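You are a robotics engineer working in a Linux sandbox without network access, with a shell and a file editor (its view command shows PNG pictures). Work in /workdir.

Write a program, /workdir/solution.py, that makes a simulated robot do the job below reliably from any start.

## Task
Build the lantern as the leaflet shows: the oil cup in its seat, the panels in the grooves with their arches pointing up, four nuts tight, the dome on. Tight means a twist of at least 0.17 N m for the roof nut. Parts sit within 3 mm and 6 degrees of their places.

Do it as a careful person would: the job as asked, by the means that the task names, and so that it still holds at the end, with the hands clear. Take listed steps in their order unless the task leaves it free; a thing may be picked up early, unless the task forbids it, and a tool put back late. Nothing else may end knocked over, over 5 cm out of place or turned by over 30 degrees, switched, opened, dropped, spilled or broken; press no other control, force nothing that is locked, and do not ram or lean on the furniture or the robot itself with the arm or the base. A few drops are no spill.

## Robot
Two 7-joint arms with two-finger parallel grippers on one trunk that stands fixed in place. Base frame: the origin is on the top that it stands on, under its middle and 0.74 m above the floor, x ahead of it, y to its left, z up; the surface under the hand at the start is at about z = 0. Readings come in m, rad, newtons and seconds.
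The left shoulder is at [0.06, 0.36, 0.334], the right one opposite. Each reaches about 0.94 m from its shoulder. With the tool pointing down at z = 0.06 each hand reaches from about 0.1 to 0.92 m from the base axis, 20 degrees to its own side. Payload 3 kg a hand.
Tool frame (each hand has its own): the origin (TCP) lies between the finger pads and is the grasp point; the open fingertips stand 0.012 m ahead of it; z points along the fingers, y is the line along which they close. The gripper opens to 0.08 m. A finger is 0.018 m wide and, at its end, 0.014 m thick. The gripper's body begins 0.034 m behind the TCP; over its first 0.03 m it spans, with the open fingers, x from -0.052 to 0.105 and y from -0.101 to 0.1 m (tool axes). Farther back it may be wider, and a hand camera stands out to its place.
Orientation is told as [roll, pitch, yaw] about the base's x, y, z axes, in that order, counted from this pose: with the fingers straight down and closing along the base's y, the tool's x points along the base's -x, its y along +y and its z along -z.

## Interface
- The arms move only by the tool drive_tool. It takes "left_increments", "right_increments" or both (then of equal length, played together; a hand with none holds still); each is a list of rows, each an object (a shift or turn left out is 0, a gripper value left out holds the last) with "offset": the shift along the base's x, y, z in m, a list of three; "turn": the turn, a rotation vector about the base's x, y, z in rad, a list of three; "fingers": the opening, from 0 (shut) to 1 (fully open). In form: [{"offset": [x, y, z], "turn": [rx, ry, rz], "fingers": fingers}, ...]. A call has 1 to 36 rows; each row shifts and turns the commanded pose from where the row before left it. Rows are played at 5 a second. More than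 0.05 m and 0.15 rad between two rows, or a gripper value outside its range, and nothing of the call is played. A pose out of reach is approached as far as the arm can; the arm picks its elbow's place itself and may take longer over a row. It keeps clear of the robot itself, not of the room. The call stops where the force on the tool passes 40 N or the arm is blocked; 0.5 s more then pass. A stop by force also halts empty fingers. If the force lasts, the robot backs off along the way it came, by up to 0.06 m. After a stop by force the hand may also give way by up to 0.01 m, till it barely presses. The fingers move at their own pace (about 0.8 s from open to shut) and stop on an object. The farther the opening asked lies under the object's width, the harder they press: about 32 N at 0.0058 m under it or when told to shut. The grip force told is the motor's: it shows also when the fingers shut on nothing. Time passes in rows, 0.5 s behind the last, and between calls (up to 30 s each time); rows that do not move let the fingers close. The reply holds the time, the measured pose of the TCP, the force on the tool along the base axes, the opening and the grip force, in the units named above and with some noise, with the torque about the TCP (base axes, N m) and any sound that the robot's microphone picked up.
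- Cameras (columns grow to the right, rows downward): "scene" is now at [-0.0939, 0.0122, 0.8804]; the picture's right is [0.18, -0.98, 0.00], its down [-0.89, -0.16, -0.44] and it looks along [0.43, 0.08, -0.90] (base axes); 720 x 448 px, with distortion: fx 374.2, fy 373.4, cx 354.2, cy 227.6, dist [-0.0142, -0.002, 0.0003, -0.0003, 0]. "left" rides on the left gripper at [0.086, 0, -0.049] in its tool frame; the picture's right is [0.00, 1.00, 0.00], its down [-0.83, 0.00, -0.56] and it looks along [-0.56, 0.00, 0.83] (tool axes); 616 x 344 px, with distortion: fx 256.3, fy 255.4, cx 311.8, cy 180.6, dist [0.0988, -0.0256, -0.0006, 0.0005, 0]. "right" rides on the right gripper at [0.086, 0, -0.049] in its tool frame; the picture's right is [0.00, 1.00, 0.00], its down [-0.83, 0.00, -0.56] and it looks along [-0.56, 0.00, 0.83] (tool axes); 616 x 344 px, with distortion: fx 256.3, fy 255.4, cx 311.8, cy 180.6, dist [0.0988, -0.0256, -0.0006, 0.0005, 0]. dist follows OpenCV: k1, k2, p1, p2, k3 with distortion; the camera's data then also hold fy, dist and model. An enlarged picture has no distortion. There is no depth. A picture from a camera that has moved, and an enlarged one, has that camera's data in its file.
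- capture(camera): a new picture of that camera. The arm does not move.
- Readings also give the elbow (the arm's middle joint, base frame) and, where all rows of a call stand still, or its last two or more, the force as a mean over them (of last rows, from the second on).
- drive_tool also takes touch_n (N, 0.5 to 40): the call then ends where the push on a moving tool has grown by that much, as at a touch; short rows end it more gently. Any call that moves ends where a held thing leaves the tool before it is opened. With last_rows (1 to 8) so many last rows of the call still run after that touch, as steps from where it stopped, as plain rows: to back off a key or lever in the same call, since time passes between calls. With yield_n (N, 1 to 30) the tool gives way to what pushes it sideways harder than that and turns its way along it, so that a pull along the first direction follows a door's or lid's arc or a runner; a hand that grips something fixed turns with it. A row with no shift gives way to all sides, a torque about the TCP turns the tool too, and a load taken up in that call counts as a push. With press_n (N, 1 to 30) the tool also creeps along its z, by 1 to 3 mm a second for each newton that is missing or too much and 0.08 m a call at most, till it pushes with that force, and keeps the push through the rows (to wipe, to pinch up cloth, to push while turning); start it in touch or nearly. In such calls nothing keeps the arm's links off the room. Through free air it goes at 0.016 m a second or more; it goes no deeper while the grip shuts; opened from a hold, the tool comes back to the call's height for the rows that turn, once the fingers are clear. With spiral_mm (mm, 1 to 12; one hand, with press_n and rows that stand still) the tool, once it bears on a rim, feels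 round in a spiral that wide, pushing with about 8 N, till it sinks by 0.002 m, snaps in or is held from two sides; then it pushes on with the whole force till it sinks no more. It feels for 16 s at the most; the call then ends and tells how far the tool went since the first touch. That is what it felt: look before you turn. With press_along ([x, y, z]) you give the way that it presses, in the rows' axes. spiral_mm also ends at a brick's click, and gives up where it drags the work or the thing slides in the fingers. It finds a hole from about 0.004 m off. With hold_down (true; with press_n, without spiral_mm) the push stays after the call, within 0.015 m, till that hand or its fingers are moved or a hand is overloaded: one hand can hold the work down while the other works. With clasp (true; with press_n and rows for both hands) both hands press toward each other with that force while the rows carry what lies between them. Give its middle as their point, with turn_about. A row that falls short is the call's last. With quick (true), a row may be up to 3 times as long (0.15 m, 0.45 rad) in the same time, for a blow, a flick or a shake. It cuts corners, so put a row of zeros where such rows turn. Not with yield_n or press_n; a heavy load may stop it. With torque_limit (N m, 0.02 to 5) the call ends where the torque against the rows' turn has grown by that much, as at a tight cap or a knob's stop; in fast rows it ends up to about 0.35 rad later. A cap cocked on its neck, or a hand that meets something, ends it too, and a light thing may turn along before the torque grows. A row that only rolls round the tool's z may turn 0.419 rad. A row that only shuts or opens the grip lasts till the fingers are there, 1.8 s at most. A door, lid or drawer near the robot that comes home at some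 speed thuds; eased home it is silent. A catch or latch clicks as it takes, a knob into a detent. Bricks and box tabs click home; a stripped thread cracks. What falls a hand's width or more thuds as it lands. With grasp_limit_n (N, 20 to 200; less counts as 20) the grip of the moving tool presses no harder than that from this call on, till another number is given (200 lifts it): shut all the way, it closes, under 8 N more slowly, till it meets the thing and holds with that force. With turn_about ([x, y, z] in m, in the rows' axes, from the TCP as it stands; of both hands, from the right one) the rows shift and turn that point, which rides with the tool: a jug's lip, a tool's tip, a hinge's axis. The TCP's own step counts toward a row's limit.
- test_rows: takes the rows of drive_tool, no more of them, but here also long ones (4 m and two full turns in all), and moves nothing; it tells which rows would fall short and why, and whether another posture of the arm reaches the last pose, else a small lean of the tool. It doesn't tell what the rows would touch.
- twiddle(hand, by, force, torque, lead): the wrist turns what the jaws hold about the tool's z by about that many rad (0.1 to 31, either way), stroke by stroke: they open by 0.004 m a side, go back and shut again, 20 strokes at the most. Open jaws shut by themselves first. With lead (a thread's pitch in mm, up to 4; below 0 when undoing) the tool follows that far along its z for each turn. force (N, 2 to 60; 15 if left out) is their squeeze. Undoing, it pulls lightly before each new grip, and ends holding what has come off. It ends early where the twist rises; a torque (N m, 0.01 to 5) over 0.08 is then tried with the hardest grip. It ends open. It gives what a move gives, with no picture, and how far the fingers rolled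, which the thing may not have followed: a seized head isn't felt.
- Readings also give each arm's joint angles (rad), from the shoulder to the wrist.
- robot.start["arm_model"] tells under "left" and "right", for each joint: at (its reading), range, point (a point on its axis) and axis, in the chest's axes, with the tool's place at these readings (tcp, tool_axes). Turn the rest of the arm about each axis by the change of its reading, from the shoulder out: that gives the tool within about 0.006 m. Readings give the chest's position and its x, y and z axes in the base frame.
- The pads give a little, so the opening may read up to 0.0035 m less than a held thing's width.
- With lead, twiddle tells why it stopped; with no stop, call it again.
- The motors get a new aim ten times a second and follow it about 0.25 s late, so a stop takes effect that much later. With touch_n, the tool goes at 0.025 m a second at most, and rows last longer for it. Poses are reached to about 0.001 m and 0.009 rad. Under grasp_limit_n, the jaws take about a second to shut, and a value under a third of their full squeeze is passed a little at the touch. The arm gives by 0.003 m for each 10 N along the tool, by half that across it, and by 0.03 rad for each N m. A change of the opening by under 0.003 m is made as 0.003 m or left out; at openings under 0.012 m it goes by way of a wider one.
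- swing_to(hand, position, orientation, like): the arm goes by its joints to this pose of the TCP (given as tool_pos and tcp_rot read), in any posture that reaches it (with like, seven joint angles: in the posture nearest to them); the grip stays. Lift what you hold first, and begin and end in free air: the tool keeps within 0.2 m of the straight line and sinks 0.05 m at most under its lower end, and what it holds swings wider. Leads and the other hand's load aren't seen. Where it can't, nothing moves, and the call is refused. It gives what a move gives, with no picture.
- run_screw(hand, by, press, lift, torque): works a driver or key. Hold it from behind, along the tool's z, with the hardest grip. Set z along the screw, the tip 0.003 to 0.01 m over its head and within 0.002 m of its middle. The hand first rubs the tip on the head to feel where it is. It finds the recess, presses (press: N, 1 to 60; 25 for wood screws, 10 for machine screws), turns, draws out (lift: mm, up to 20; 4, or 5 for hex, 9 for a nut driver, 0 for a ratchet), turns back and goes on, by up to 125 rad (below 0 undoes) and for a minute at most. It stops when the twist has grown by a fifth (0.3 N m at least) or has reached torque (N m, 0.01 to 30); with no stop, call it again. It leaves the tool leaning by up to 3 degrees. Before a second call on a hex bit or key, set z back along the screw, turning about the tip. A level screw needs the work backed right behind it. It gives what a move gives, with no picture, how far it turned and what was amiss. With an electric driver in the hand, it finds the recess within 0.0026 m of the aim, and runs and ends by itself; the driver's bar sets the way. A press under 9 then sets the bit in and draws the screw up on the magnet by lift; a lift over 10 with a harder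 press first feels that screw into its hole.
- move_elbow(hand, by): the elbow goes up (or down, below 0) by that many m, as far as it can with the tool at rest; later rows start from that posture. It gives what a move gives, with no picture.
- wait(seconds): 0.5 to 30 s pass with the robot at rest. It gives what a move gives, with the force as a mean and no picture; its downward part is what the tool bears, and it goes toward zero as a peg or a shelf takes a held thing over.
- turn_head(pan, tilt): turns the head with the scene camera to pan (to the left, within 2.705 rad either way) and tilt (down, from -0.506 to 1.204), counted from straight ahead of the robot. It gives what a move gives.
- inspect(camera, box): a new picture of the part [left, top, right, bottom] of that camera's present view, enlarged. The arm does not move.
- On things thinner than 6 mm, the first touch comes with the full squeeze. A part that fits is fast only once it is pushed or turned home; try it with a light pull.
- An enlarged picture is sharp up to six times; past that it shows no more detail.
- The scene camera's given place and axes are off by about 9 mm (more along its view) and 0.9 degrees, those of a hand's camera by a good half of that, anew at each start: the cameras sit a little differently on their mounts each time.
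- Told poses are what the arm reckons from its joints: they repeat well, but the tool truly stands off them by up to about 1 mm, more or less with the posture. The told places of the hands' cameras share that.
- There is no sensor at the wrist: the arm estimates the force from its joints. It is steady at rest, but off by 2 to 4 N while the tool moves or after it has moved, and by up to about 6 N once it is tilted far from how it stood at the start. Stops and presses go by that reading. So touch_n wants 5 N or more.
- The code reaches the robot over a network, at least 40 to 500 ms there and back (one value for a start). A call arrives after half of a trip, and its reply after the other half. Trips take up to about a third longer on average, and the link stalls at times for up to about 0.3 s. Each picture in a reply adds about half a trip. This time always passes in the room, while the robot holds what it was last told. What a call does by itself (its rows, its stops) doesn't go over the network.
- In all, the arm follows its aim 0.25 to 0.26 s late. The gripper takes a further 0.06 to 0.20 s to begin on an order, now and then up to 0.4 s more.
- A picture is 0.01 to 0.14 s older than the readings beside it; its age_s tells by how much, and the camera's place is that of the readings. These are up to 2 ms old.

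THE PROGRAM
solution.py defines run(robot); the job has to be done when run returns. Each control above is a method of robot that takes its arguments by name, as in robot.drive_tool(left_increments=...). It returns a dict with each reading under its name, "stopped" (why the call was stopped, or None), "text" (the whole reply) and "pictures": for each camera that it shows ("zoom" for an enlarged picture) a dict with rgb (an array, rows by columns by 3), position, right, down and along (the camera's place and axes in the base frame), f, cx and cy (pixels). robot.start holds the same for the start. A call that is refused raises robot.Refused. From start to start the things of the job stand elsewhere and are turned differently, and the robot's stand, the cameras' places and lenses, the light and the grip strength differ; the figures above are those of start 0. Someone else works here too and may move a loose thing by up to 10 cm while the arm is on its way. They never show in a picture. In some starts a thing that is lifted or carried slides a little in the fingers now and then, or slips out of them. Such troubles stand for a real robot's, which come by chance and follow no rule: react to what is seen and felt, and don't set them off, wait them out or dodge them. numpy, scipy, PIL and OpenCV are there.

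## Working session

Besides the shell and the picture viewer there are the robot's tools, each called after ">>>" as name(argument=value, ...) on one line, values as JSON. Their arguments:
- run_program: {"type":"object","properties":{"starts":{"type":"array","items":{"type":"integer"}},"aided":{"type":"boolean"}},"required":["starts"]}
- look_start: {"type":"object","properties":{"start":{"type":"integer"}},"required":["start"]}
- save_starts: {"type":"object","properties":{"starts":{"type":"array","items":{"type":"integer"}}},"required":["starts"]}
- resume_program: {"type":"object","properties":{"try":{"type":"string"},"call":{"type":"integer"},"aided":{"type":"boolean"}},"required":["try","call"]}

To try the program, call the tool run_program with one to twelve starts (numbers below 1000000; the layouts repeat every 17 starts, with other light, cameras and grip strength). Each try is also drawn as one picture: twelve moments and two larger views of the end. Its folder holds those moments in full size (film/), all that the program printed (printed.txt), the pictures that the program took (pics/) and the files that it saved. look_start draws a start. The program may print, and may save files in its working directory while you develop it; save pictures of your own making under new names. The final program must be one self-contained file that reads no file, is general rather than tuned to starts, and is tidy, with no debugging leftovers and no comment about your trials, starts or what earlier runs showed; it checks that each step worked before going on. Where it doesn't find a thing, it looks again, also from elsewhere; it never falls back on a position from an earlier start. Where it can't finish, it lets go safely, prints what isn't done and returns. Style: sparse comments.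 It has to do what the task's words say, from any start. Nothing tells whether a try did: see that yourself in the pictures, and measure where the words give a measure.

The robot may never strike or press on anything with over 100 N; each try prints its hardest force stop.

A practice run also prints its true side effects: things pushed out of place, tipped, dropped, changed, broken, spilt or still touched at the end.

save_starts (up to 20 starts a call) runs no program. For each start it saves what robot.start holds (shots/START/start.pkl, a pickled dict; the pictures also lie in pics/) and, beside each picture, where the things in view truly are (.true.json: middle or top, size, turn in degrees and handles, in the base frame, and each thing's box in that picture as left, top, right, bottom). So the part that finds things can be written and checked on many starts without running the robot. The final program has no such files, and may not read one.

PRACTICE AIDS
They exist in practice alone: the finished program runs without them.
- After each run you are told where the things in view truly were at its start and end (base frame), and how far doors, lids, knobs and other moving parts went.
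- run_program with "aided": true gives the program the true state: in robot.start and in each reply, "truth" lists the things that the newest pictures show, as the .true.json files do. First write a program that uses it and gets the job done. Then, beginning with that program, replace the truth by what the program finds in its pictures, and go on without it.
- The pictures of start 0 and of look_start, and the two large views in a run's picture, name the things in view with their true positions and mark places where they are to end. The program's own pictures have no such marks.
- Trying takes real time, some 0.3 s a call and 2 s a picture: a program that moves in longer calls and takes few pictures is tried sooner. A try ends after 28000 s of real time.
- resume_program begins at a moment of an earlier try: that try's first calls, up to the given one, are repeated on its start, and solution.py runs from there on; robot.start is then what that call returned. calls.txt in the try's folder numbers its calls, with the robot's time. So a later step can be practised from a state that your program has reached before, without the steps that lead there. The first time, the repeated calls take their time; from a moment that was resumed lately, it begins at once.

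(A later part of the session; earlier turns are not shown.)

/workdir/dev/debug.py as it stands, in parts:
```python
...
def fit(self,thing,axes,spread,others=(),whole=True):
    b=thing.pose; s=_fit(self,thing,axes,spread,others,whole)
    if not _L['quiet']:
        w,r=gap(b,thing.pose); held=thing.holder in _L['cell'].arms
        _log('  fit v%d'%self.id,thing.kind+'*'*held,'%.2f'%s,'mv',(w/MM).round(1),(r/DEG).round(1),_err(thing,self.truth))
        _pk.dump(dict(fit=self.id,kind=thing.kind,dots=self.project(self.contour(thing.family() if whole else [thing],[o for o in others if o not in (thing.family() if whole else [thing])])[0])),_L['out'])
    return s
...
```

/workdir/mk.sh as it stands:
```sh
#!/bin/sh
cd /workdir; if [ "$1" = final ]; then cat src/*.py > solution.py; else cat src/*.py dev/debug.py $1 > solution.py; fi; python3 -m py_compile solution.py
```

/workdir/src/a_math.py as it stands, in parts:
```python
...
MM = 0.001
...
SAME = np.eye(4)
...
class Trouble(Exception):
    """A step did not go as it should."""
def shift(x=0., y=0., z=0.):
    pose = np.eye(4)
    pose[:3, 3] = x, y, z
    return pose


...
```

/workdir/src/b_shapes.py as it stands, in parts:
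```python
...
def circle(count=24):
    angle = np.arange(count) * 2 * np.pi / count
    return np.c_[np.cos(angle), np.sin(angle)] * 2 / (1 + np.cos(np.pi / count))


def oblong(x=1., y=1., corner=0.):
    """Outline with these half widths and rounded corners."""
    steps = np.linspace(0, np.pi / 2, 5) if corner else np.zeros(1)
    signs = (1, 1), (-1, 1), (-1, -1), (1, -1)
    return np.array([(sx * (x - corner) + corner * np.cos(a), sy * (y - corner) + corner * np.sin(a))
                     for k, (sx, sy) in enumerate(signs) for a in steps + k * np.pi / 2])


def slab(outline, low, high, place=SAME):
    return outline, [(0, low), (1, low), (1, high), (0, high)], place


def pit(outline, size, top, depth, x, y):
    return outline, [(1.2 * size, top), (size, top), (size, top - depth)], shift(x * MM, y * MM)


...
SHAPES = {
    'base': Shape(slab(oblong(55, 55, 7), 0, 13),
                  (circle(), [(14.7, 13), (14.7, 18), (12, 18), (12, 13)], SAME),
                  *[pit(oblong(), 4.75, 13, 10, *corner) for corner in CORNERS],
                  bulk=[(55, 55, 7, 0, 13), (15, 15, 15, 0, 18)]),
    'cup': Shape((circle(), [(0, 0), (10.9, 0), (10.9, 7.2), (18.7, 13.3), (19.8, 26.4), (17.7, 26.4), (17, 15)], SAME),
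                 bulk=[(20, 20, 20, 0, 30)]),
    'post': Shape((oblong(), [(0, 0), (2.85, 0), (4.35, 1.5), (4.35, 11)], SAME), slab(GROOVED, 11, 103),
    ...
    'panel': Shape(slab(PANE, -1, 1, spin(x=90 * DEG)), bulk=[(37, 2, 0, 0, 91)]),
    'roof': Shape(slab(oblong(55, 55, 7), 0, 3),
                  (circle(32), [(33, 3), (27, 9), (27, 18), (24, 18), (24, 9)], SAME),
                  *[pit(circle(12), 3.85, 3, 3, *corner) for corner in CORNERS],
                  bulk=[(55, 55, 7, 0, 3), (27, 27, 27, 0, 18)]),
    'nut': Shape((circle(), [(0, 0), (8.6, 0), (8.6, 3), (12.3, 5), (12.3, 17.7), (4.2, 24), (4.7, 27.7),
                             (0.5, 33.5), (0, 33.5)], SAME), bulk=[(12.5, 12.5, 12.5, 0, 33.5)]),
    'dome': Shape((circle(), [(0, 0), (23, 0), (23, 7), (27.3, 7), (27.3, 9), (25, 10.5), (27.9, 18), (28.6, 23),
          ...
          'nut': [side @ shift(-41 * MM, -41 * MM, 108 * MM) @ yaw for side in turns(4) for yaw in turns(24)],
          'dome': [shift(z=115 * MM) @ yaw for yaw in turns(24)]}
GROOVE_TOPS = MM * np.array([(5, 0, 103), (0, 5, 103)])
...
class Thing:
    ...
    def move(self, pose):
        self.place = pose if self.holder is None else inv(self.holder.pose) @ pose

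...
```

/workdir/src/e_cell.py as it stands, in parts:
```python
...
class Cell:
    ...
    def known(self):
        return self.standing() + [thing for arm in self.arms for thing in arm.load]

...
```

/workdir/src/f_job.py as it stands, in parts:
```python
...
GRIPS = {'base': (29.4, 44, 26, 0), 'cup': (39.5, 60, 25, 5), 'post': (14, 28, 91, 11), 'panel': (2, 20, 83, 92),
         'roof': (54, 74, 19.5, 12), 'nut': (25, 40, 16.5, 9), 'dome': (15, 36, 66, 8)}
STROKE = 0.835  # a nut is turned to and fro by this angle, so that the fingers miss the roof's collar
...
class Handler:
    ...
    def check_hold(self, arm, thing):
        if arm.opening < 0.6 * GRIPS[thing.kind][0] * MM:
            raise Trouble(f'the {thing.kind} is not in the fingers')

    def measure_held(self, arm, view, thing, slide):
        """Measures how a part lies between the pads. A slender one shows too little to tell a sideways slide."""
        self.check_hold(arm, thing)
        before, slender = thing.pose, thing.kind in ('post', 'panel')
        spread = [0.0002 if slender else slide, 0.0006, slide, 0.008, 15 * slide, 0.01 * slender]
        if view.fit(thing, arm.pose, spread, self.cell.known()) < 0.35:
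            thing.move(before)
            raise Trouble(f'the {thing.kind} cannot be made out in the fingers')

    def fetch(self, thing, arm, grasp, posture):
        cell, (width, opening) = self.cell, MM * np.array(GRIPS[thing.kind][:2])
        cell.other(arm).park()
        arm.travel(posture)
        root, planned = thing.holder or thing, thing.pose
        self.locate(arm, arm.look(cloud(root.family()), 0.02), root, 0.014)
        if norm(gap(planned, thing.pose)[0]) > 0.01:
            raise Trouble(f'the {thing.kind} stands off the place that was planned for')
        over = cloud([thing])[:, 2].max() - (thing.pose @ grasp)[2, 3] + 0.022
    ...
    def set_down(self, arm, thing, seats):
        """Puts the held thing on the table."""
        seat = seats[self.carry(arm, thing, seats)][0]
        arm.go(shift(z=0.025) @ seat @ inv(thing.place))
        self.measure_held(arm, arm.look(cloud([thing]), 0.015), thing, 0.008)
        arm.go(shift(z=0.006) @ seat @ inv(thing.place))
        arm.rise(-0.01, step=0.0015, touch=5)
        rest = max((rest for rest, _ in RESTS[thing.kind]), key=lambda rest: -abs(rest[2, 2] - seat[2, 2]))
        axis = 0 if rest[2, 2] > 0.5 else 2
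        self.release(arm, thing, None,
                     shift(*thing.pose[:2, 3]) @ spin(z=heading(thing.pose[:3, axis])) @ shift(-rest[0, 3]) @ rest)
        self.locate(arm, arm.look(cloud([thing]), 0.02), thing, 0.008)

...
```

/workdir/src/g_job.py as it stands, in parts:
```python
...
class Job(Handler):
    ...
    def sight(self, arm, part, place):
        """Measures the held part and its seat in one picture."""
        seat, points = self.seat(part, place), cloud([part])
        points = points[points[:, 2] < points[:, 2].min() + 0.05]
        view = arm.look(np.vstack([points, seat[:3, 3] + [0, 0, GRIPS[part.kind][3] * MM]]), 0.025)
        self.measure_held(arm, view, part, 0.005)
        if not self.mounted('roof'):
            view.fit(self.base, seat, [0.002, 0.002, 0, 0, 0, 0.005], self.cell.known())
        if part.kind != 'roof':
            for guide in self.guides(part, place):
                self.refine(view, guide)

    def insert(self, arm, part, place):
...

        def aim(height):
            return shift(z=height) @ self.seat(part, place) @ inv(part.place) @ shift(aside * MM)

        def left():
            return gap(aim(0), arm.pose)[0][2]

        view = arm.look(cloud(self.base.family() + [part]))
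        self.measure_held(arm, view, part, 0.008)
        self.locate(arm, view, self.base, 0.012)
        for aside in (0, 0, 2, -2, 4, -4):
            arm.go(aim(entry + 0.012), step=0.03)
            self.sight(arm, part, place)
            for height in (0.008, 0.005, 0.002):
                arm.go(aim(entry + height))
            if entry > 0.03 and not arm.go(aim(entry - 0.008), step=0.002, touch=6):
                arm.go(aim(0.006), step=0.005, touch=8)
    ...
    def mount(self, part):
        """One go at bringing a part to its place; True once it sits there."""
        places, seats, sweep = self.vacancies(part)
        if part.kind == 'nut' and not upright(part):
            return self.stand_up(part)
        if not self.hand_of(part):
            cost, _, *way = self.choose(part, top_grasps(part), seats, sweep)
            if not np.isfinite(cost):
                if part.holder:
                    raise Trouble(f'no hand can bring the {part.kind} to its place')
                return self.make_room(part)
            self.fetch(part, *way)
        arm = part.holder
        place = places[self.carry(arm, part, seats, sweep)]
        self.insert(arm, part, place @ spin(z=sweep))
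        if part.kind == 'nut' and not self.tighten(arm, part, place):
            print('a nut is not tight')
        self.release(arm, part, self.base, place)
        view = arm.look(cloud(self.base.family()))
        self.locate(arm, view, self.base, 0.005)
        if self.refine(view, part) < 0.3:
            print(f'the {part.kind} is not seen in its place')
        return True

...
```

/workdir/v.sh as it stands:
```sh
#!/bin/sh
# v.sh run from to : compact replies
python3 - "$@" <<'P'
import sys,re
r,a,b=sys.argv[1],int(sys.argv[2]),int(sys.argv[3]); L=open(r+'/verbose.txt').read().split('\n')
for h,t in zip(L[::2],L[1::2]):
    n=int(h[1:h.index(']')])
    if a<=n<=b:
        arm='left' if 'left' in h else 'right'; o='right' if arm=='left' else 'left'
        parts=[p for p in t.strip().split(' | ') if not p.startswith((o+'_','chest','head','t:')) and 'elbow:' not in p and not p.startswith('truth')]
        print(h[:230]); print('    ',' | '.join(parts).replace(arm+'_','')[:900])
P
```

```bash
cd /workdir && python3 - <<'E'
p='/workdir/src/b_shapes.py'; s=open(p).read()
s=s.replace("[(0, 0), (10.9, 0), (10.9, 7.2), (18.7, 13.3), (19.8, 26.4), (17.7, 26.4), (17, 15)], SAME),\n                 bulk","[(0, 0), (8.5, 0), (10.9, 1.6), (10.9, 7.2), (18.7, 13.9), (20, 26.4), (17.7, 26.4),\n                             (17, 15)], SAME), bulk")
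s=s.replace("slab(oblong(55, 55, 7), 0, 13)","slab(oblong(55, 55, 6.4), 0, 13)").replace("(12, 18), (12, 13)]","(12.4, 18), (12.4, 13)]")
s=s.replace("slab(oblong(55, 55, 7), 0, 3)","slab(oblong(55, 55, 6.4), 0, 3.2)").replace("[(33, 3), (27, 9), (27, 18), (24, 18), (24, 9)]","[(33, 3.2), (27, 9.2), (27, 17.7), (24.8, 17.7), (24.8, 9)]").replace("pit(circle(12), 3.85, 3, 3,","pit(circle(12), 3.85, 3.2, 3,")
s=s.replace("(12.3, 17.7), (4.2, 24), (4.7, 27.7),","(12.2, 17), (4.7, 25), (4.7, 28),").replace("(0.5, 33.5), (0, 33.5)]","(0.5, 34), (0, 34)]")
s=s.replace("'dome': [shift(z=115 * MM)","'dome': [shift(z=116 * MM)")
open(p,'w').write(s)
p='/workdir/src/f_job.py'; s=open(p).read()
a=s.index("    def measure_held"); b=s.index("    def fetch")
s=s[:a]+'''    def measure_held(self, arm, view, thing):
        """Measures how a part lies between the pads; a slide is believed only if it fits clearly better."""
        self.check_hold(arm, thing)
        before, slender, tried = thing.pose, thing.kind in ('post', 'panel'), []
        for slide, doubt in ((0.001, 0), (0.01, 0.1)):
            thing.move(before)
            spread = [0.0002 if slender else slide, 0.0006, slide, 0.008, 15 * slide, 0.01 * slender]
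            tried.append((view.fit(thing, arm.pose, spread, self.cell.known()) - doubt, thing.pose))
        support, pose = max(tried, key=lambda entry: entry[0])
        thing.move(pose if support > 0.3 else before)
        if support <= 0.3:
            raise Trouble(f'the {thing.kind} cannot be made out in the fingers')

'''+s[b:]
s=s.replace("0.015), thing, 0.008)","0.015), thing)").replace("'dome': (15, 36, 66, 8)","'dome': (15, 36, 66, 7)")
open(p,'w').write(s)
p='/workdir/src/g_job.py'; s=open(p).read()
s=s.replace("view, part, 0.005)","view, part)").replace("view, part, 0.008)","view, part)")
open(p,'w').write(s)
E
./mk.sh
```

```text
(no output)
```

>>> run_program(starts=[5,21], aided=true)

```text
start 5: the program ran to its end; ended at 565 s after 415 calls; force stops 0; side effects: none; picture: runs/023_start5/film.png
truly, at the start (base frame, m): lantern base middle [0.376, -0.107, 0.009], turned 178.0 degrees; oil cup middle [0.197, -0.096, 0.013], turned -85.0 degrees; lantern roof middle [0.548, -0.047, 0.009], turned -95.0 degrees; grooved post middle [0.242, 0.28, 0.064], turned -119.0 degrees; pierced panel middle [0.471, 0.125, 0.052], turned -74.0 degrees; grooved post middle [0.216, 0.234, 0.064], turned -119.0 degrees; pierced panel middle [0.509, 0.136, 0.052], turned -74.0 degrees; grooved post middle [0.191, 0.189, 0.064], turned -119.0 degrees; pierced panel middle [0.547, 0.147, 0.052], turned -74.0 degrees; grooved post middle [0.166, 0.143, 0.064], turned -119.0 degrees; pierced panel middle [0.586, 0.159, 0.052], turned -74.0 degrees; lantern dome middle [0.305, -0.319, 0.039], turned 112.0 degrees; roof nut middle [0.254, -0.408, 0.012], turned -40.0 degrees; roof nut middle [0.456, -0.311, 0.012], turned 172.0 degrees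; roof nut middle [0.248, -0.173, 0.012], turned -165.0 degrees; roof nut middle [0.3, -0.204, 0.012], turned 79.0 degrees
truly, at the end (base frame, m): lantern base middle [0.376, -0.108, 0.009], turned 179.0 degrees; oil cup middle [0.376, -0.109, 0.026], turned -131.0 degrees; lantern roof middle [0.548, -0.047, 0.009], turned -95.0 degrees; grooved post middle [0.418, -0.063, 0.06], turned 179.0 degrees; pierced panel middle [0.372, -0.146, 0.058], turned 178.0 degrees; grooved post middle [0.417, -0.154, 0.06], turned 179.0 degrees; pierced panel middle [0.332, -0.106, 0.061], turned -87.0 degrees; grooved post middle [0.336, -0.063, 0.06], turned -91.0 degrees; pierced panel middle [0.416, -0.11, 0.063], turned -91.0 degrees; grooved post middle [0.334, -0.153, 0.06], turned -1.0 degrees; pierced panel middle [0.377, -0.063, 0.058], turned 0.0 degrees; lantern dome middle [0.301, -0.322, 0.039], turned 112.0 degrees; roof nut middle [0.321, 0.103, 0.017], turned 60.0 degrees; roof nut middle [0.224, 0.02, 0.017], turned 0.0 degrees; roof nut middle [0.462, 0.341, 0.017], turned 29.0 degrees; roof nut middle [0.421, 0.42, 0.017], turned 68.0 degrees
[114] trouble: the nut is not where it was
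[195] trouble: the post has its grooves on other sides than was planned for
[201] trouble: the post has its grooves on other sides than was planned for
[207] trouble: the post has its grooves on other sides than was planned for
[232] trouble: swing_to was refused: it found no way there; nothing moved
[403] trouble: the base is not where it was
Traceback (most recent call last):
  File "solution.py", line 1397, in run
    try: _run(robot)
         ~~~~^^^^^^^
  File "solution.py", line 1294, in run
    job.build()
    ~~~~~~~~~^^
  File "solution.py", line 1284, in build
    if part.holder is not self.base and not self.persist(self.mount, part):
                                            ~~~~~~~~~~~~^^^^^^^^^^^^^^^^^^
  File "solution.py", line 1255, in persist
    if action(*arguments):
       ~~~~~~^^^^^^^^^^^^
  File "solution.py", line 1391, in g
    _save(self); return f(self,*a)
                        ~^^^^^^^^^
  File "solution.py", line 1233, in mount
    cost, _, *way = self.choose(part, top_grasps(part), seats, sweep)
                    ~~~~~~~~~~~^^^^^^^^^^^^^^^^^^^^^^^^^^^^^^^^^^^^^^
  File "solution.py", line 1361, in g
    t=_time.process_time(); r=f(self,*a,**k)
                              ~^^^^^^^^^^^^^
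  File "solution.py", line 911, in choose
    costs = costs[fair, None] + self.placings(arm, thing, [grasps[k][0] for k in fair], seats, sweep)[0]
                                ~~~~~~~~~~~~~^^^^^^^^^^^^^^^^^^^^^^^^^^^^^^^^^^^^^^^^^^^^^^^^^^^^^^^^
  File "solution.py", line 892, in placings
    outward = goals[:, :2, 3] - self.base.pose[:2, 3]
              ~~~~~^^^^^^^^^^
IndexError: too many indices for array: array is 1-dimensional, but 3 were indexed

start 21: the program ran to its end; ended at 878 s after 556 calls; force stops 0; side effects: jl panel0 is still touched; picture: runs/023_start21/film.png
truly, at the start (base frame, m): lantern base middle [0.302, 0.08, 0.009], turned -31.0 degrees; oil cup middle [0.405, -0.207, 0.013], turned 143.0 degrees; lantern roof middle [0.333, -0.1, 0.009], turned -173.0 degrees; grooved post middle [0.264, 0.371, 0.064], turned -114.0 degrees; pierced panel middle [0.466, 0.288, 0.052], turned -104.0 degrees; grooved post middle [0.243, 0.323, 0.064], turned -114.0 degrees; pierced panel middle [0.505, 0.279, 0.052], turned -104.0 degrees; grooved post middle [0.223, 0.275, 0.064], turned -114.0 degrees; pierced panel middle [0.544, 0.269, 0.052], turned -104.0 degrees; grooved post middle [0.202, 0.228, 0.064], turned -114.0 degrees; pierced panel middle [0.583, 0.26, 0.052], turned -104.0 degrees; lantern dome middle [0.533, 0.002, 0.039], turned -57.0 degrees; roof nut middle [0.322, -0.227, 0.012], turned 19.0 degrees; roof nut middle [0.402, -0.391, 0.012], turned -52.0 degrees; roof nut middle [0.232, -0.091, 0.012], turned 19.0 degrees; roof nut middle [0.179, 0.044, 0.012], turned -130.0 degrees
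truly, at the end (base frame, m): lantern base middle [0.294, 0.09, 0.009], turned -18.0 degrees; oil cup middle [0.295, 0.089, 0.026], turned -52.0 degrees; lantern roof middle [0.333, -0.1, 0.009], turned -173.0 degrees; grooved post middle [0.242, 0.064, 0.06], turned -18.0 degrees; pierced panel middle [0.303, 0.124, 0.185], turned -32.0 degrees; grooved post middle [0.32, 0.037, 0.06], turned 72.0 degrees; pierced panel middle [0.254, 0.102, 0.059], turned 73.0 degrees; grooved post middle [0.346, 0.115, 0.06], turned 162.0 degrees; pierced panel middle [0.281, 0.05, 0.059], turned 162.0 degrees; grooved post middle [0.268, 0.142, 0.06], turned -108.0 degrees; pierced panel middle [0.333, 0.076, 0.059], turned -109.0 degrees; lantern dome middle [0.533, 0.002, 0.039], turned -57.0 degrees; roof nut middle [0.4, -0.442, 0.017], turned -90.0 degrees; roof nut middle [0.174, 0.003, 0.011], turned -53.0 degrees; post rack middle [0.233, 0.299, 0.008], turned -114.0 degrees; panel rack middle [0.534, 0.272, 0.011], turned -103.0 degrees
[34] trouble: stopped in row 4 (left hand): the held thing left the tool; the commanded pose is now the measured one
[40] trouble: no hand can get at the nut
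[40] trouble: no hand can get at the nut
[40] trouble: no hand can get at the nut
[40] trouble: no hand can get at the nut
[40] trouble: no hand can get at the nut
[40] trouble: no hand can get at the nut
[40] trouble: no hand can get at the nut
[73] trouble: stopped (right hand): the held thing left the tool; the commanded pose is now the measured one
[136] trouble: the nut is not where it was
[157] trouble: the nut is not where it was
[178] trouble: the nut is not where it was
[199] trouble: the nut is not where it was
[220] trouble: the nut is not where it was
[241] trouble: the nut is not where it was
[262] trouble: the nut is not where it was
[275] trouble: no hand can get at the dome
[275] trouble: no hand can get at the dome
[275] trouble: no hand can get at the dome
[275] trouble: no hand can get at the dome
[275] trouble: no hand can get at the dome
[275] trouble: no hand can get at the dome
[275] trouble: no hand can get at the dome
[275] trouble: no hand can get at the dome
[285] trouble: stopped in row 4 (right hand): the held thing left the tool; the commanded pose is now the measured one
[288] trouble: the cup is not in the fingers
[461] trouble: the panel rack is not where it was
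[555] trouble: the panel does not go into its place
[556] trouble: the panel cannot be brought to its place as it is held
[556] trouble: the panel cannot be brought to its place as it is held
[556] trouble: the panel cannot be brought to its place as it is held
[556] trouble: the panel cannot be brought to its place as it is held
[556] trouble: the panel cannot be brought to its place as it is held
[556] trouble: the panel cannot be brought to its place as it is held
[556] trouble: the panel cannot be brought to its place as it is held
[556] not finished: the panel could not be mounted
```

```bash
cd /workdir; grep -v "identify" runs/023_start21/log.txt | cut -c1-190 | sed -n 1,135p
```

```text
[5 7s] calibrate [-4.97 -0.07  5.9   2.71 -2.33 -1.45] cpu 0.2
[7 8s] calibrate [-1.78 -3.54  3.28  4.01 -1.82  3.16] cpu 0.2
[23 28s] map_room (np.float64(0.745), np.float64(0.72), np.float64(-0.675), [(array([ 0.47, -0.07]), 11)]) cpu 0.0
[23 28s] choose ('post', 1.9, 'right', array([ 0.77,  0.89,  0.71,  1.23, -0.2 ,  1.13,  1.75]), 'tilt 20') cpu 1.4
[23 28s] choose ('post', 2.16, 'right', array([ 0.67,  0.7 ,  0.72,  1.55, -0.1 ,  0.99,  1.72]), 'tilt 20') cpu 1.1
[23 28s] choose ('post', 1.5, 'right', array([ 0.43,  0.75,  1.11,  1.72, -0.73,  1.15, -0.98]), 'tilt 0') cpu 1.1
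[23 28s] choose ('post', 1.41, 'right', array([ 0.95,  0.3 ,  0.41,  1.98, -0.15,  0.9 , -1.29]), 'tilt 0') cpu 1.0
[23 28s] choose ('panel', 1.03, 'left', array([ 0.19,  0.11, -0.  ,  2.23,  0.  ,  0.8 , -1.62]), 'tilt 0') cpu 1.0
[23 28s] choose ('panel', 1.24, 'left', array([-0.05,  0.02,  0.19,  2.35,  0.28,  0.82, -1.88]), 'tilt 12') cpu 1.1
[23 28s] choose ('panel', 1.26, 'right', array([ 0.93,  0.74,  0.02,  1.3 ,  0.09,  0.9 , -0.43]), 'tilt 12') cpu 1.5
[23 28s] choose ('panel', 0.93, 'right', array([ 0.99,  0.83,  0.02,  1.09, -0.02,  1.22, -0.31]), 'tilt 0') cpu 1.3
[23 28s] ## site cost 2.159481697688021
[23 28s] prepare roof
[23 28s] choose ('roof', 1.06, 'left', array([ 1.07,  0.24, -0.04,  2.27,  0.01,  0.64,  0.88]), 'tilt 0') cpu 0.9
[23 28s] prepare nut
[23 28s] stand_up nut
[23 28s] choose ('nut', inf) cpu 0.1
[23 28s] make_room nut
[23 28s] choose ('nut', 1.61, 'left', array([ 1.05,  0.12,  0.17,  2.45, -0.04,  0.57,  1.5 ]), 'tilt 0') cpu 2.3
[23 28s] fetch nut left  
[27 53s]   fit v27 nut 0.50 mv [ 2.9  2.3 -0. ] [0. 0. 4.] err [ 0.1 -0.9  0.1] 0.0 tilt 93.0/93
[29 55s]   fit v29 nut 0.45 mv [-0.3 -0.   0. ] [ 0.  -0.  -0.5] err [-0.1 -1.   0.1] 0.0 tilt 93.0/93
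[34 63s] STOP drive_tool stopped in row 4 (left hand): the held thing left the tool; the commanded pose is now the measured one
[34 63s] HEARD drive_tool thud
[34 63s] ## trouble: stopped in row 4 (left hand): the held thing left the tool; the commanded pose is now the measured one
[34 63s] recover
[40 74s] prepare nut
[40 74s] choose ('nut', inf) cpu 0.0
[40 74s] make_room nut
[40 74s] choose ('nut', inf) cpu 0.0
[40 74s] ## trouble: no hand can get at the nut
[40 74s] recover
[40 74s] prepare nut
[40 74s] choose ('nut', inf) cpu 0.0
[40 74s] make_room nut
[40 74s] choose ('nut', inf) cpu 0.0
[40 74s] ## trouble: no hand can get at the nut
[40 74s] recover
[40 74s] prepare nut
[40 74s] choose ('nut', inf) cpu 0.0
[40 74s] make_room nut
[40 74s] choose ('nut', inf) cpu 0.0
[40 74s] ## trouble: no hand can get at the nut
[40 74s] recover
[40 74s] prepare nut
[40 74s] choose ('nut', inf) cpu 0.0
[40 74s] make_room nut
[40 74s] choose ('nut', inf) cpu 0.0
[40 74s] ## trouble: no hand can get at the nut
[40 74s] recover
[40 74s] prepare nut
[40 74s] choose ('nut', inf) cpu 0.0
[40 74s] make_room nut
[40 74s] choose ('nut', inf) cpu 0.0
[40 74s] ## trouble: no hand can get at the nut
[40 74s] recover
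[40 74s] prepare nut
[40 74s] choose ('nut', inf) cpu 0.0
[40 74s] make_room nut
[40 74s] choose ('nut', inf) cpu 0.0
[40 74s] ## trouble: no hand can get at the nut
[40 74s] recover
[40 74s] prepare nut
[40 74s] choose ('nut', inf) cpu 0.0
[40 74s] make_room nut
[40 74s] choose ('nut', inf) cpu 0.0
[40 74s] ## trouble: no hand can get at the nut
[40 74s] recover
[40 74s] prepare nut
[40 74s] stand_up nut
[40 74s] choose ('nut', inf) cpu 0.0
[40 74s] make_room nut
[40 74s] choose ('nut', 2.5, 'right', array([-0.21,  0.49,  1.43,  2.46, -0.49,  0.94, -2.39]), 'tilt 15') cpu 2.2
[40 74s] fetch nut right  
[44 84s]   fit v44 nut 0.52 mv [1.5 2.9 0. ] [-0.   0.  -0.5] err [-0.6  0.1  0.1] 0.0 tilt 93.0/93
[46 86s]   fit v46 nut 0.46 mv [0.2 0.  0. ] [-0.   0.  -1.4] err [-0.7  0.3  0.1] 0.0 tilt 93.0/93
[51 94s] set_down right nut 
[55 100s]   fit v55 nut* 0.54 mv [0.6 0.2 0.4] [ 0.  -0.4 -0. ] err [1.2 1.2 0.3] 0.0 tilt 93.4/92
[55 100s]   fit v55 nut* 0.54 mv [-0.2  0.3  0.6] [-0.  -3.7 -0. ] err [ 0.5  1.3 -0.5] 0.0 tilt 96.7/92
[57 103s] release right nut  
[61 107s]   fit v61 nut 0.50 mv [-1.4 -0.6 -0. ] [-0.  -0.   1.4] err [-1.   0.8  0.1] 0.0 tilt 93.0/93
[61 107s] prepare nut
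[61 107s] stand_up nut
[61 107s] choose ('nut', 2.16, 'right', array([ 0.99,  0.45, -0.08,  2.04, -1.51,  0.6 , -0.93]), 'tilt 49') cpu 1.5
[61 107s] fetch nut right  
[65 114s]   fit v65 nut 0.51 mv [-0.1  0.1  0. ] [ 0.  -0.  -0.4] err [-1.1  1.1  0.1] 0.0 tilt 93.0/93
[67 116s]   fit v67 nut 0.46 mv [0.3 0.4 0. ] [-0.  -0.   0.2] err [-0.8  1.4  0.1] 0.0 tilt 93.0/93
[72 124s] set_down right nut 
[73 125s] STOP swing_to stopped (right hand): the held thing left the tool; the commanded pose is now the measured one
[73 125s] HEARD swing_to thud
[73 125s] ## trouble: stopped (right hand): the held thing left the tool; the commanded pose is now the measured one
[73 125s] recover
[85 143s] prepare nut
[85 143s] choose ('nut', 0.73, 'right', array([ 0.75,  0.8 ,  0.  ,  1.33, -0.  ,  1.01, -3.18]), 'tilt 0') cpu 1.8
[85 143s] prepare nut
[85 143s] stand_up nut
[85 143s] choose ('nut', 2.33, 'right', array([-0.54, -0.03,  0.3 ,  2.6 ,  0.39,  1.04, -2.75]), 'tilt 31') cpu 0.7
[85 143s] fetch nut right  
[88 150s]   fit v88 nut 0.44 mv [-1.2 -0.3  0. ] [ 0.   0.  -0.6] err [ 0.1 -0.1  0.1] 0.0 tilt 93.0/93
[90 151s]   fit v90 nut 0.51 mv [ 0.5 -1.   0. ] [-0.  -0.   0.5] err [ 0.7 -1.   0.1] 0.0 tilt 93.0/93
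[95 159s] set_down right nut 
[99 167s]   fit v99 nut* 0.57 mv [-0.9  0.4  1. ] [-0.1 -0.  -0. ] err [-0.7  0.3  1.3] 0.0 tilt 16.2/16
[99 167s]   fit v99 nut* 0.60 mv [-0.9 -0.6  2.1] [-2.7 -0.  -0. ] err [-0.7  0.   2.2] 0.0 tilt 18.8/16
[101 170s] release right nut  
[105 174s]   fit v105 nut 0.52 mv [ 0.2 -1.7  0. ] [0. 0. 0.] err [ 0.   0.2 -0.3] 0.0 tilt 0.0/0
[105 174s] prepare nut
[105 174s] choose ('nut', 2.32, 'right', array([-0.26, -0.22,  0.02,  2.88,  0.01,  0.48, -1.03]), 'tilt 0') cpu 0.8
[105 174s] prepare nut
[105 174s] stand_up nut
[105 174s] choose ('nut', inf) cpu 0.1
[105 174s] make_room nut
[105 174s] choose ('nut', 1.65, 'left', array([ 1.  ,  0.51,  0.17,  1.84, -0.11,  0.8 , -1.62]), 'tilt 0') cpu 2.5
[105 174s] fetch nut left  
[109 185s]   fit v109 nut 0.50 mv [-3.1  2.4 -0. ] [-0.   0.   0.8] err [-0.4  1.5  0.1] 0.0 tilt 93.0/93
[111 187s]   fit v111 nut 0.45 mv [0.2 0.4 0. ] [ 0.  -0.  -1.5] err [-0.1  1.5  0.1] 0.0 tilt 93.0/93
[116 195s] set_down left nut 
[121 202s]   fit v121 nut* 0.32 mv [-0.   0.6 -1.5] [-0.  -0.1  0. ] err [ 0.3 -0.1 -0.4] 0.0 tilt 93.0/95
[121 202s]   fit v121 nut* 0.45 mv [ 0.5 -0.9 -3.6] [ 0.4  0.2 -0. ] err [ 0.9 -1.5 -2.4] 0.0 tilt 92.4/95
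[123 206s] release left nut  
[127 209s]   fit v127 nut 0.53 mv [0.3 1.4 0. ] [ 0.   0.  -0.3] err [-0.7  0.2  0.1] 0.0 tilt 93.0/90
[127 209s] prepare nut
[127 209s] stand_up nut
[127 209s] choose ('nut', 2.21, 'right', array([ 1.13,  0.53, -0.09,  1.87, -0.69,  1.32, -0.67]), 'tilt 49') cpu 1.2
[127 209s] fetch nut right  
[133 220s]   fit v133 nut 0.42 mv [ 0.   0.5 -0. ] [0.  0.  0.6] err [-0.8  0.7  0.1] 0.0 tilt 93.0/90
[135 222s]   fit v135 nut 0.36 mv [ 0.2 -0.4  0. ] [-0.   0.  -0.1] err [-0.6  0.3  0.1] 0.0 tilt 93.0/90
[136 222s] ## trouble: the nut is not where it was
[136 222s] recover
[149 247s] prepare nut
[149 247s] stand_up nut
[149 247s] choose ('nut', 2.18, 'right', array([ 1.15,  0.52, -0.12,  1.89, -0.69,  1.31, -0.68]), 'tilt 49') cpu 1.2
[149 247s] fetch nut right  
[154 256s]   fit v154 nut 0.44 mv [0.5 2.9 0. ] [-0.  -0.  -0.1] err [-0.5  0.5  0.1] 0.0 tilt 93.0/90
[156 258s]   fit v156 nut 0.34 mv [ 0.2 -0.1  0. ] [ 0.   0.  -0.3] err [-0.2  0.5  0.1] 0.0 tilt 93.0/90
[157 258s] ## trouble: the nut is not where it was
```

View /workdir/runs/023_start21/film.png

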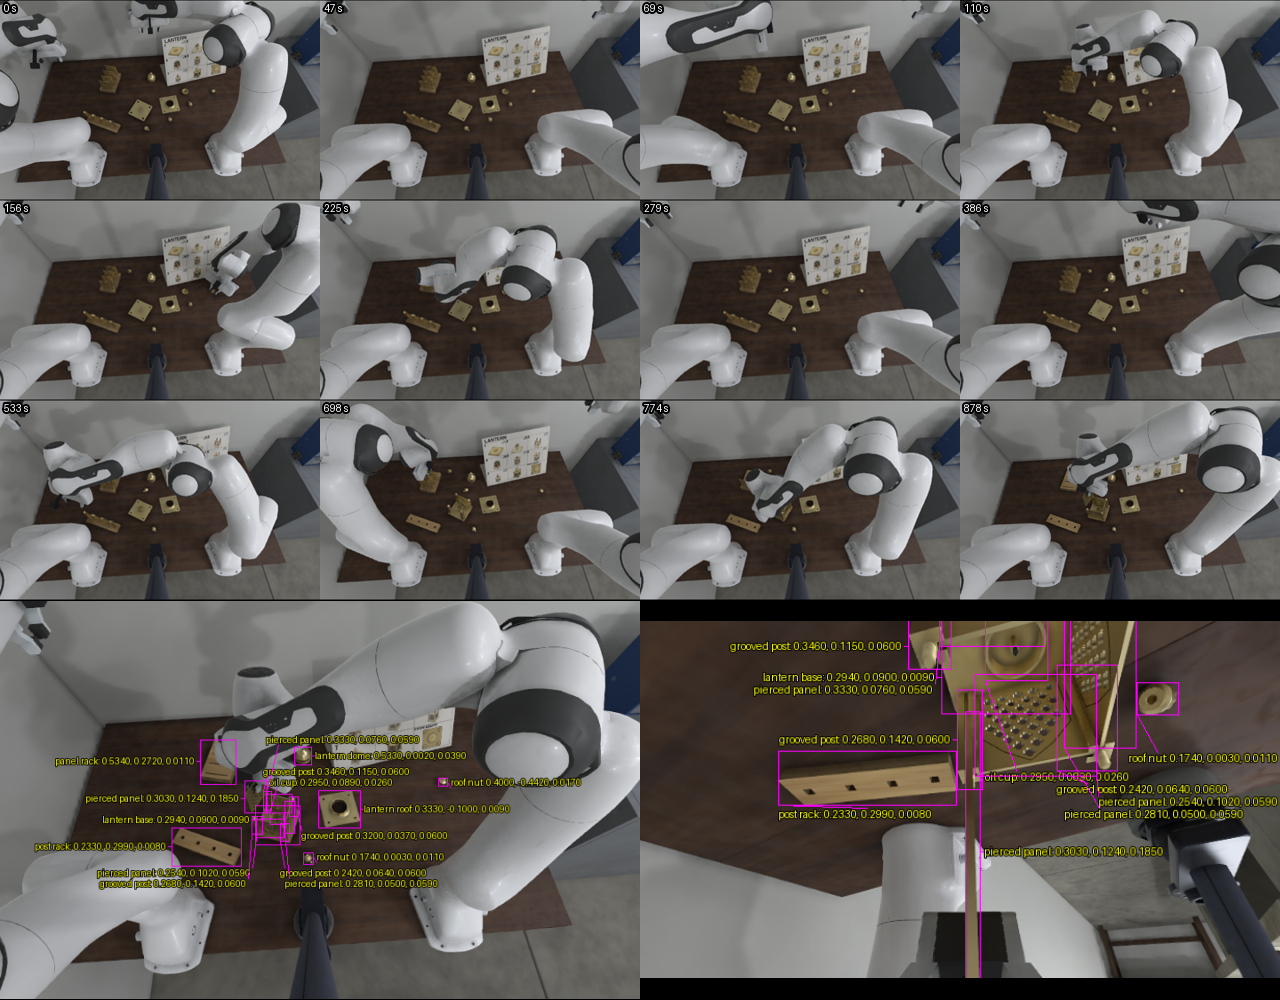

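```bash
cd /workdir && ./v.sh runs/023_start21 32 34 | cut -c1-420; ./v.sh runs/023_start21 70 73| cut -c1-420;  ./v.sh runs/023_start21 283 285| cut -c1-420; awk -F'[][ ]' '($2>=35&&$2<=40)||($2>=74&&$2<=85)||($2>=276&&$2<=312)' runs/023_start21/log.txt | cut -c1-170
```

```text
[32] drive_tool {'left_increments': '1 rows sum [0 0 0] [0. 0. 0.] [0.0]'} 
     tool_pos: [0.2296, -0.0925, 0.0183] | tcp_rot: [-0.002, -0.005, 0.309] | contact_force: [-2.3, 0.0, 4.4] | mean force: [-2.21, -0.02, 4.4] | wrist_torque: [-0.04, -0.22, -0.04] | opening: 0.0243 | grasp_force: 36.7 | joint angles: [1.094, 0.482, 0.089, 2.407, -0.185, 0.257, 1.66] | left joints allow a turn about the tool's z of: [5.934, -1.222]
[33] drive_tool {'left_increments': '4 rows sum [ 0.  0. 20.] [0. 0. 0.] []'} 
     tool_pos: [0.2298, -0.0923, 0.0387] | tcp_rot: [-0.002, -0.005, 0.309] | contact_force: [0.3, -0.4, 0.7] | wrist_torque: [-0.03, 0.09, -0.2] | opening: 0.0243 | grasp_force: 37.6 | joint angles: [1.08, 0.424, 0.106, 2.424, -0.169, 0.298, 1.648] | left joints allow a turn about the tool's z of: [5.934, -1.222]
[34] drive_tool {'left_increments': '4 rows sum [  0.   0. 115.] [0. 0. 0.] []'} 
     tool_pos: [0.2301, -0.0922, 0.1532] | tcp_rot: [-0.002, -0.005, 0.309] | contact_force: [-0.2, -2.2, 4.4] | wrist_torque: [0.23, -0.13, -0.19] | opening: 0.0 | grasp_force: 28.7 | joint angles: [1.021, 0.115, 0.187, 2.457, -0.051, 0.571, 1.559] | left joints allow a turn about the tool's z of: [5.236, -0.524] | heard: thud | stopped in row 4 (left hand): the held thing left the tool; the commanded pose is now th
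[70] drive_tool {'right_increments': '1 rows sum [0 0 0] [0. 0. 0.] [0.0]'} 
     tool_pos: [0.4911, 0.1197, 0.0159] | tcp_rot: [0.002, 0.853, -3.121] | contact_force: [-0.2, -1.3, -1.3] | mean force: [-0.2, -1.47, -1.33] | wrist_torque: [-0.09, -0.03, 0.13] | opening: 0.0243 | grasp_force: 37.1 | joint angles: [0.993, 0.768, -0.08, 1.883, -1.712, 0.602, -0.654] | right joints allow a turn about the tool's z of: [2.793, -2.967]
[71] drive_tool {'right_increments': '4 rows sum [ 0.  0. 20.] [0. 0. 0.] []'} 
     tool_pos: [0.4907, 0.1196, 0.0359] | tcp_rot: [0.002, 0.853, -3.121] | contact_force: [-0.4, -0.6, -2.5] | wrist_torque: [-0.15, -0.14, 0.08] | opening: 0.0243 | grasp_force: 37.0 | joint angles: [0.99, 0.719, -0.077, 1.913, -1.688, 0.602, -0.689] | right joints allow a turn about the tool's z of: [2.793, -2.967]
[72] drive_tool {'right_increments': '4 rows sum [  0.   0. 115.] [0. 0. 0.] []'} 
     tool_pos: [0.4907, 0.1192, 0.1518] | tcp_rot: [0.0, 0.853, -3.121] | contact_force: [1.1, -1.4, -1.9] | wrist_torque: [-0.13, -0.13, 0.08] | opening: 0.0252 | grasp_force: 0.0 | joint angles: [0.962, 0.452, -0.047, 2.037, -1.511, 0.614, -0.937] | right joints allow a turn about the tool's z of: [2.967, -2.618]
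[73] swing_to {'hand': 'right', 'position': [0.501, 0.12, 0.156], 'orientation': [0.0, -0.489, -0.0], 'like': [1.095, 0.463, -0.256, 2.018, -0.651, 0.434, 1.446]} 
     tool_pos: [0.4903, 0.1195, 0.1515] | tcp_rot: [-0.002, 0.853, -3.121] | contact_force: [0.5, -1.3, -1.6] | wrist_torque: [-0.14, -0.14, 0.08] | opening: 0.0 | grasp_force: 26.5 | joint angles: [0.962, 0.454, -0.049, 2.037, -1.513, 0.614, -0.935] | heard: thud | stopped (right hand): the held thing left the tool; the commanded pose is now the measured one
[283] drive_tool {'right_increments': '4 rows sum [  0.81  -0.48 -15.3 ] [-0.25  0.32  0.32] []', 'touch_n': 7} 
     tool_pos: [0.4039, -0.207, 0.0248] | tcp_rot: [-0.001, 0.002, 0.527] | contact_force: [0.0, -0.1, -0.2] | wrist_torque: [-0.06, -0.04, -0.02] | opening: 0.0603 | grasp_force: 0.0 | joint angles: [0.414, 0.318, 0.0, 2.747, -0.026, 0.08, -0.087] | right joints allow a turn about the tool's z of: [2.967, -4.363]
[284] drive_tool {'right_increments': '1 rows sum [0 0 0] [0. 0. 0.] [0.0]'} 
     tool_pos: [0.4038, -0.2071, 0.025] | tcp_rot: [-0.001, 0.002, 0.527] | contact_force: [0.1, 0.1, -0.3] | mean force: [0.12, 0.1, -0.14] | wrist_torque: [-0.11, -0.05, -0.01] | opening: 0.0387 | grasp_force: 37.2 | joint angles: [0.415, 0.316, -0.002, 2.747, -0.026, 0.08, -0.086] | right joints allow a turn about the tool's z of: [2.967, -4.363]
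[285] drive_tool {'right_increments': '4 rows sum [ 0.  0. 20.] [0. 0. 0.] []'} 
     tool_pos: [0.404, -0.207, 0.0448] | tcp_rot: [-0.003, 0.002, 0.525] | contact_force: [-0.4, -0.9, -2.8] | wrist_torque: [0.01, -0.03, -0.03] | opening: 0.0261 | grasp_force: 0.0 | joint angles: [0.412, 0.239, 0.002, 2.766, -0.026, 0.136, -0.087] | right joints allow a turn about the tool's z of: [2.967, -4.363] | stopped in row 4 (right hand): the held thing left the tool; the commanded pose is now the measured 
[40 74s]   identify v40 nut 0.40 nut 0.29 nut 0.26 at [ 0.17  0.01 -0.  ] err [-0.4  3.4  5.7] 0.0 tilt 0.0/123
[40 74s] prepare nut
[40 74s] choose ('nut', inf) cpu 0.0
[40 74s] make_room nut
[40 74s] choose ('nut', inf) cpu 0.0
[40 74s] ## trouble: no hand can get at the nut
[40 74s] recover
[40 74s] prepare nut
[40 74s] choose ('nut', inf) cpu 0.0
[40 74s] make_room nut
[40 74s] choose ('nut', inf) cpu 0.0
[40 74s] ## trouble: no hand can get at the nut
[40 74s] recover
[40 74s] prepare nut
[40 74s] choose ('nut', inf) cpu 0.0
[40 74s] make_room nut
[40 74s] choose ('nut', inf) cpu 0.0
[40 74s] ## trouble: no hand can get at the nut
[40 74s] recover
[40 74s] prepare nut
[40 74s] choose ('nut', inf) cpu 0.0
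[40 74s] make_room nut
[40 74s] choose ('nut', inf) cpu 0.0
[40 74s] ## trouble: no hand can get at the nut
[40 74s] recover
[40 74s] prepare nut
[40 74s] choose ('nut', inf) cpu 0.0
[40 74s] make_room nut
[40 74s] choose ('nut', inf) cpu 0.0
[40 74s] ## trouble: no hand can get at the nut
[40 74s] recover
[40 74s] prepare nut
[40 74s] choose ('nut', inf) cpu 0.0
[40 74s] make_room nut
[40 74s] choose ('nut', inf) cpu 0.0
[40 74s] ## trouble: no hand can get at the nut
[40 74s] recover
[40 74s] prepare nut
[40 74s] choose ('nut', inf) cpu 0.0
[40 74s] make_room nut
[40 74s] choose ('nut', inf) cpu 0.0
[40 74s] ## trouble: no hand can get at the nut
[40 74s] recover
[40 74s] prepare nut
[40 74s] stand_up nut
[40 74s] choose ('nut', inf) cpu 0.0
[40 74s] make_room nut
[40 74s] choose ('nut', 2.5, 'right', array([-0.21,  0.49,  1.43,  2.46, -0.49,  0.94, -2.39]), 'tilt 15') cpu 2.2
[40 74s] fetch nut right  
[85 143s]   identify v85 nut 0.40 nut 0.27 nut 0.29 at [ 0.6   0.15 -0.  ] err [-3.9 -2.   5.7] 0.0 tilt 0.0/123
[85 143s] prepare nut
[85 143s] choose ('nut', 0.73, 'right', array([ 0.75,  0.8 ,  0.  ,  1.33, -0.  ,  1.01, -3.18]), 'tilt 0') cpu 1.8
[85 143s] prepare nut
[85 143s] stand_up nut
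[85 143s] choose ('nut', 2.33, 'right', array([-0.54, -0.03,  0.3 ,  2.6 ,  0.39,  1.04, -2.75]), 'tilt 31') cpu 0.7
[85 143s] fetch nut right  
[279 457s]   fit v279 cup 0.83 mv [-3.   1.5  0. ] [0. 0. 0.] err [-0.7  0.4 -0. ] 0.0 tilt 0.0/0
[281 459s]   fit v281 cup 0.79 mv [-0.5 -0.5  0. ] [0. 0. 0.] err [-1.2 -0.1 -0. ] 0.0 tilt 0.0/0
[285 465s] STOP drive_tool stopped in row 4 (right hand): the held thing left the tool; the commanded pose is now the measured one
[285 465s] ## trouble: stopped in row 4 (right hand): the held thing left the tool; the commanded pose is now the measured one
[285 465s] recover
[288 471s] ## trouble: the cup is not in the fingers
[288 471s] recover
[300 488s]   identify v300 cup 0.71 at [ 0.4  -0.21 -0.  ] err [-1.6 -3.8 -0. ] 0.0 tilt 0.0/0
[300 488s] choose ('cup', 1.4, 'right', array([ 0.37, -0.18,  0.04,  2.81,  0.01,  0.52,  0.4 ]), 'tilt 0') cpu 1.1
[300 488s] fetch cup right  
[304 497s]   fit v304 cup 0.82 mv [1.3 4.5 0. ] [0. 0. 0.] err [-0.3  0.7 -0. ] 0.0 tilt 0.0/0
[306 500s]   fit v306 cup 0.75 mv [-0.6  0.1  0. ] [0. 0. 0.] err [-0.9  0.7 -0. ] 0.0 tilt 0.0/0
[312 512s] insert right cup 
```

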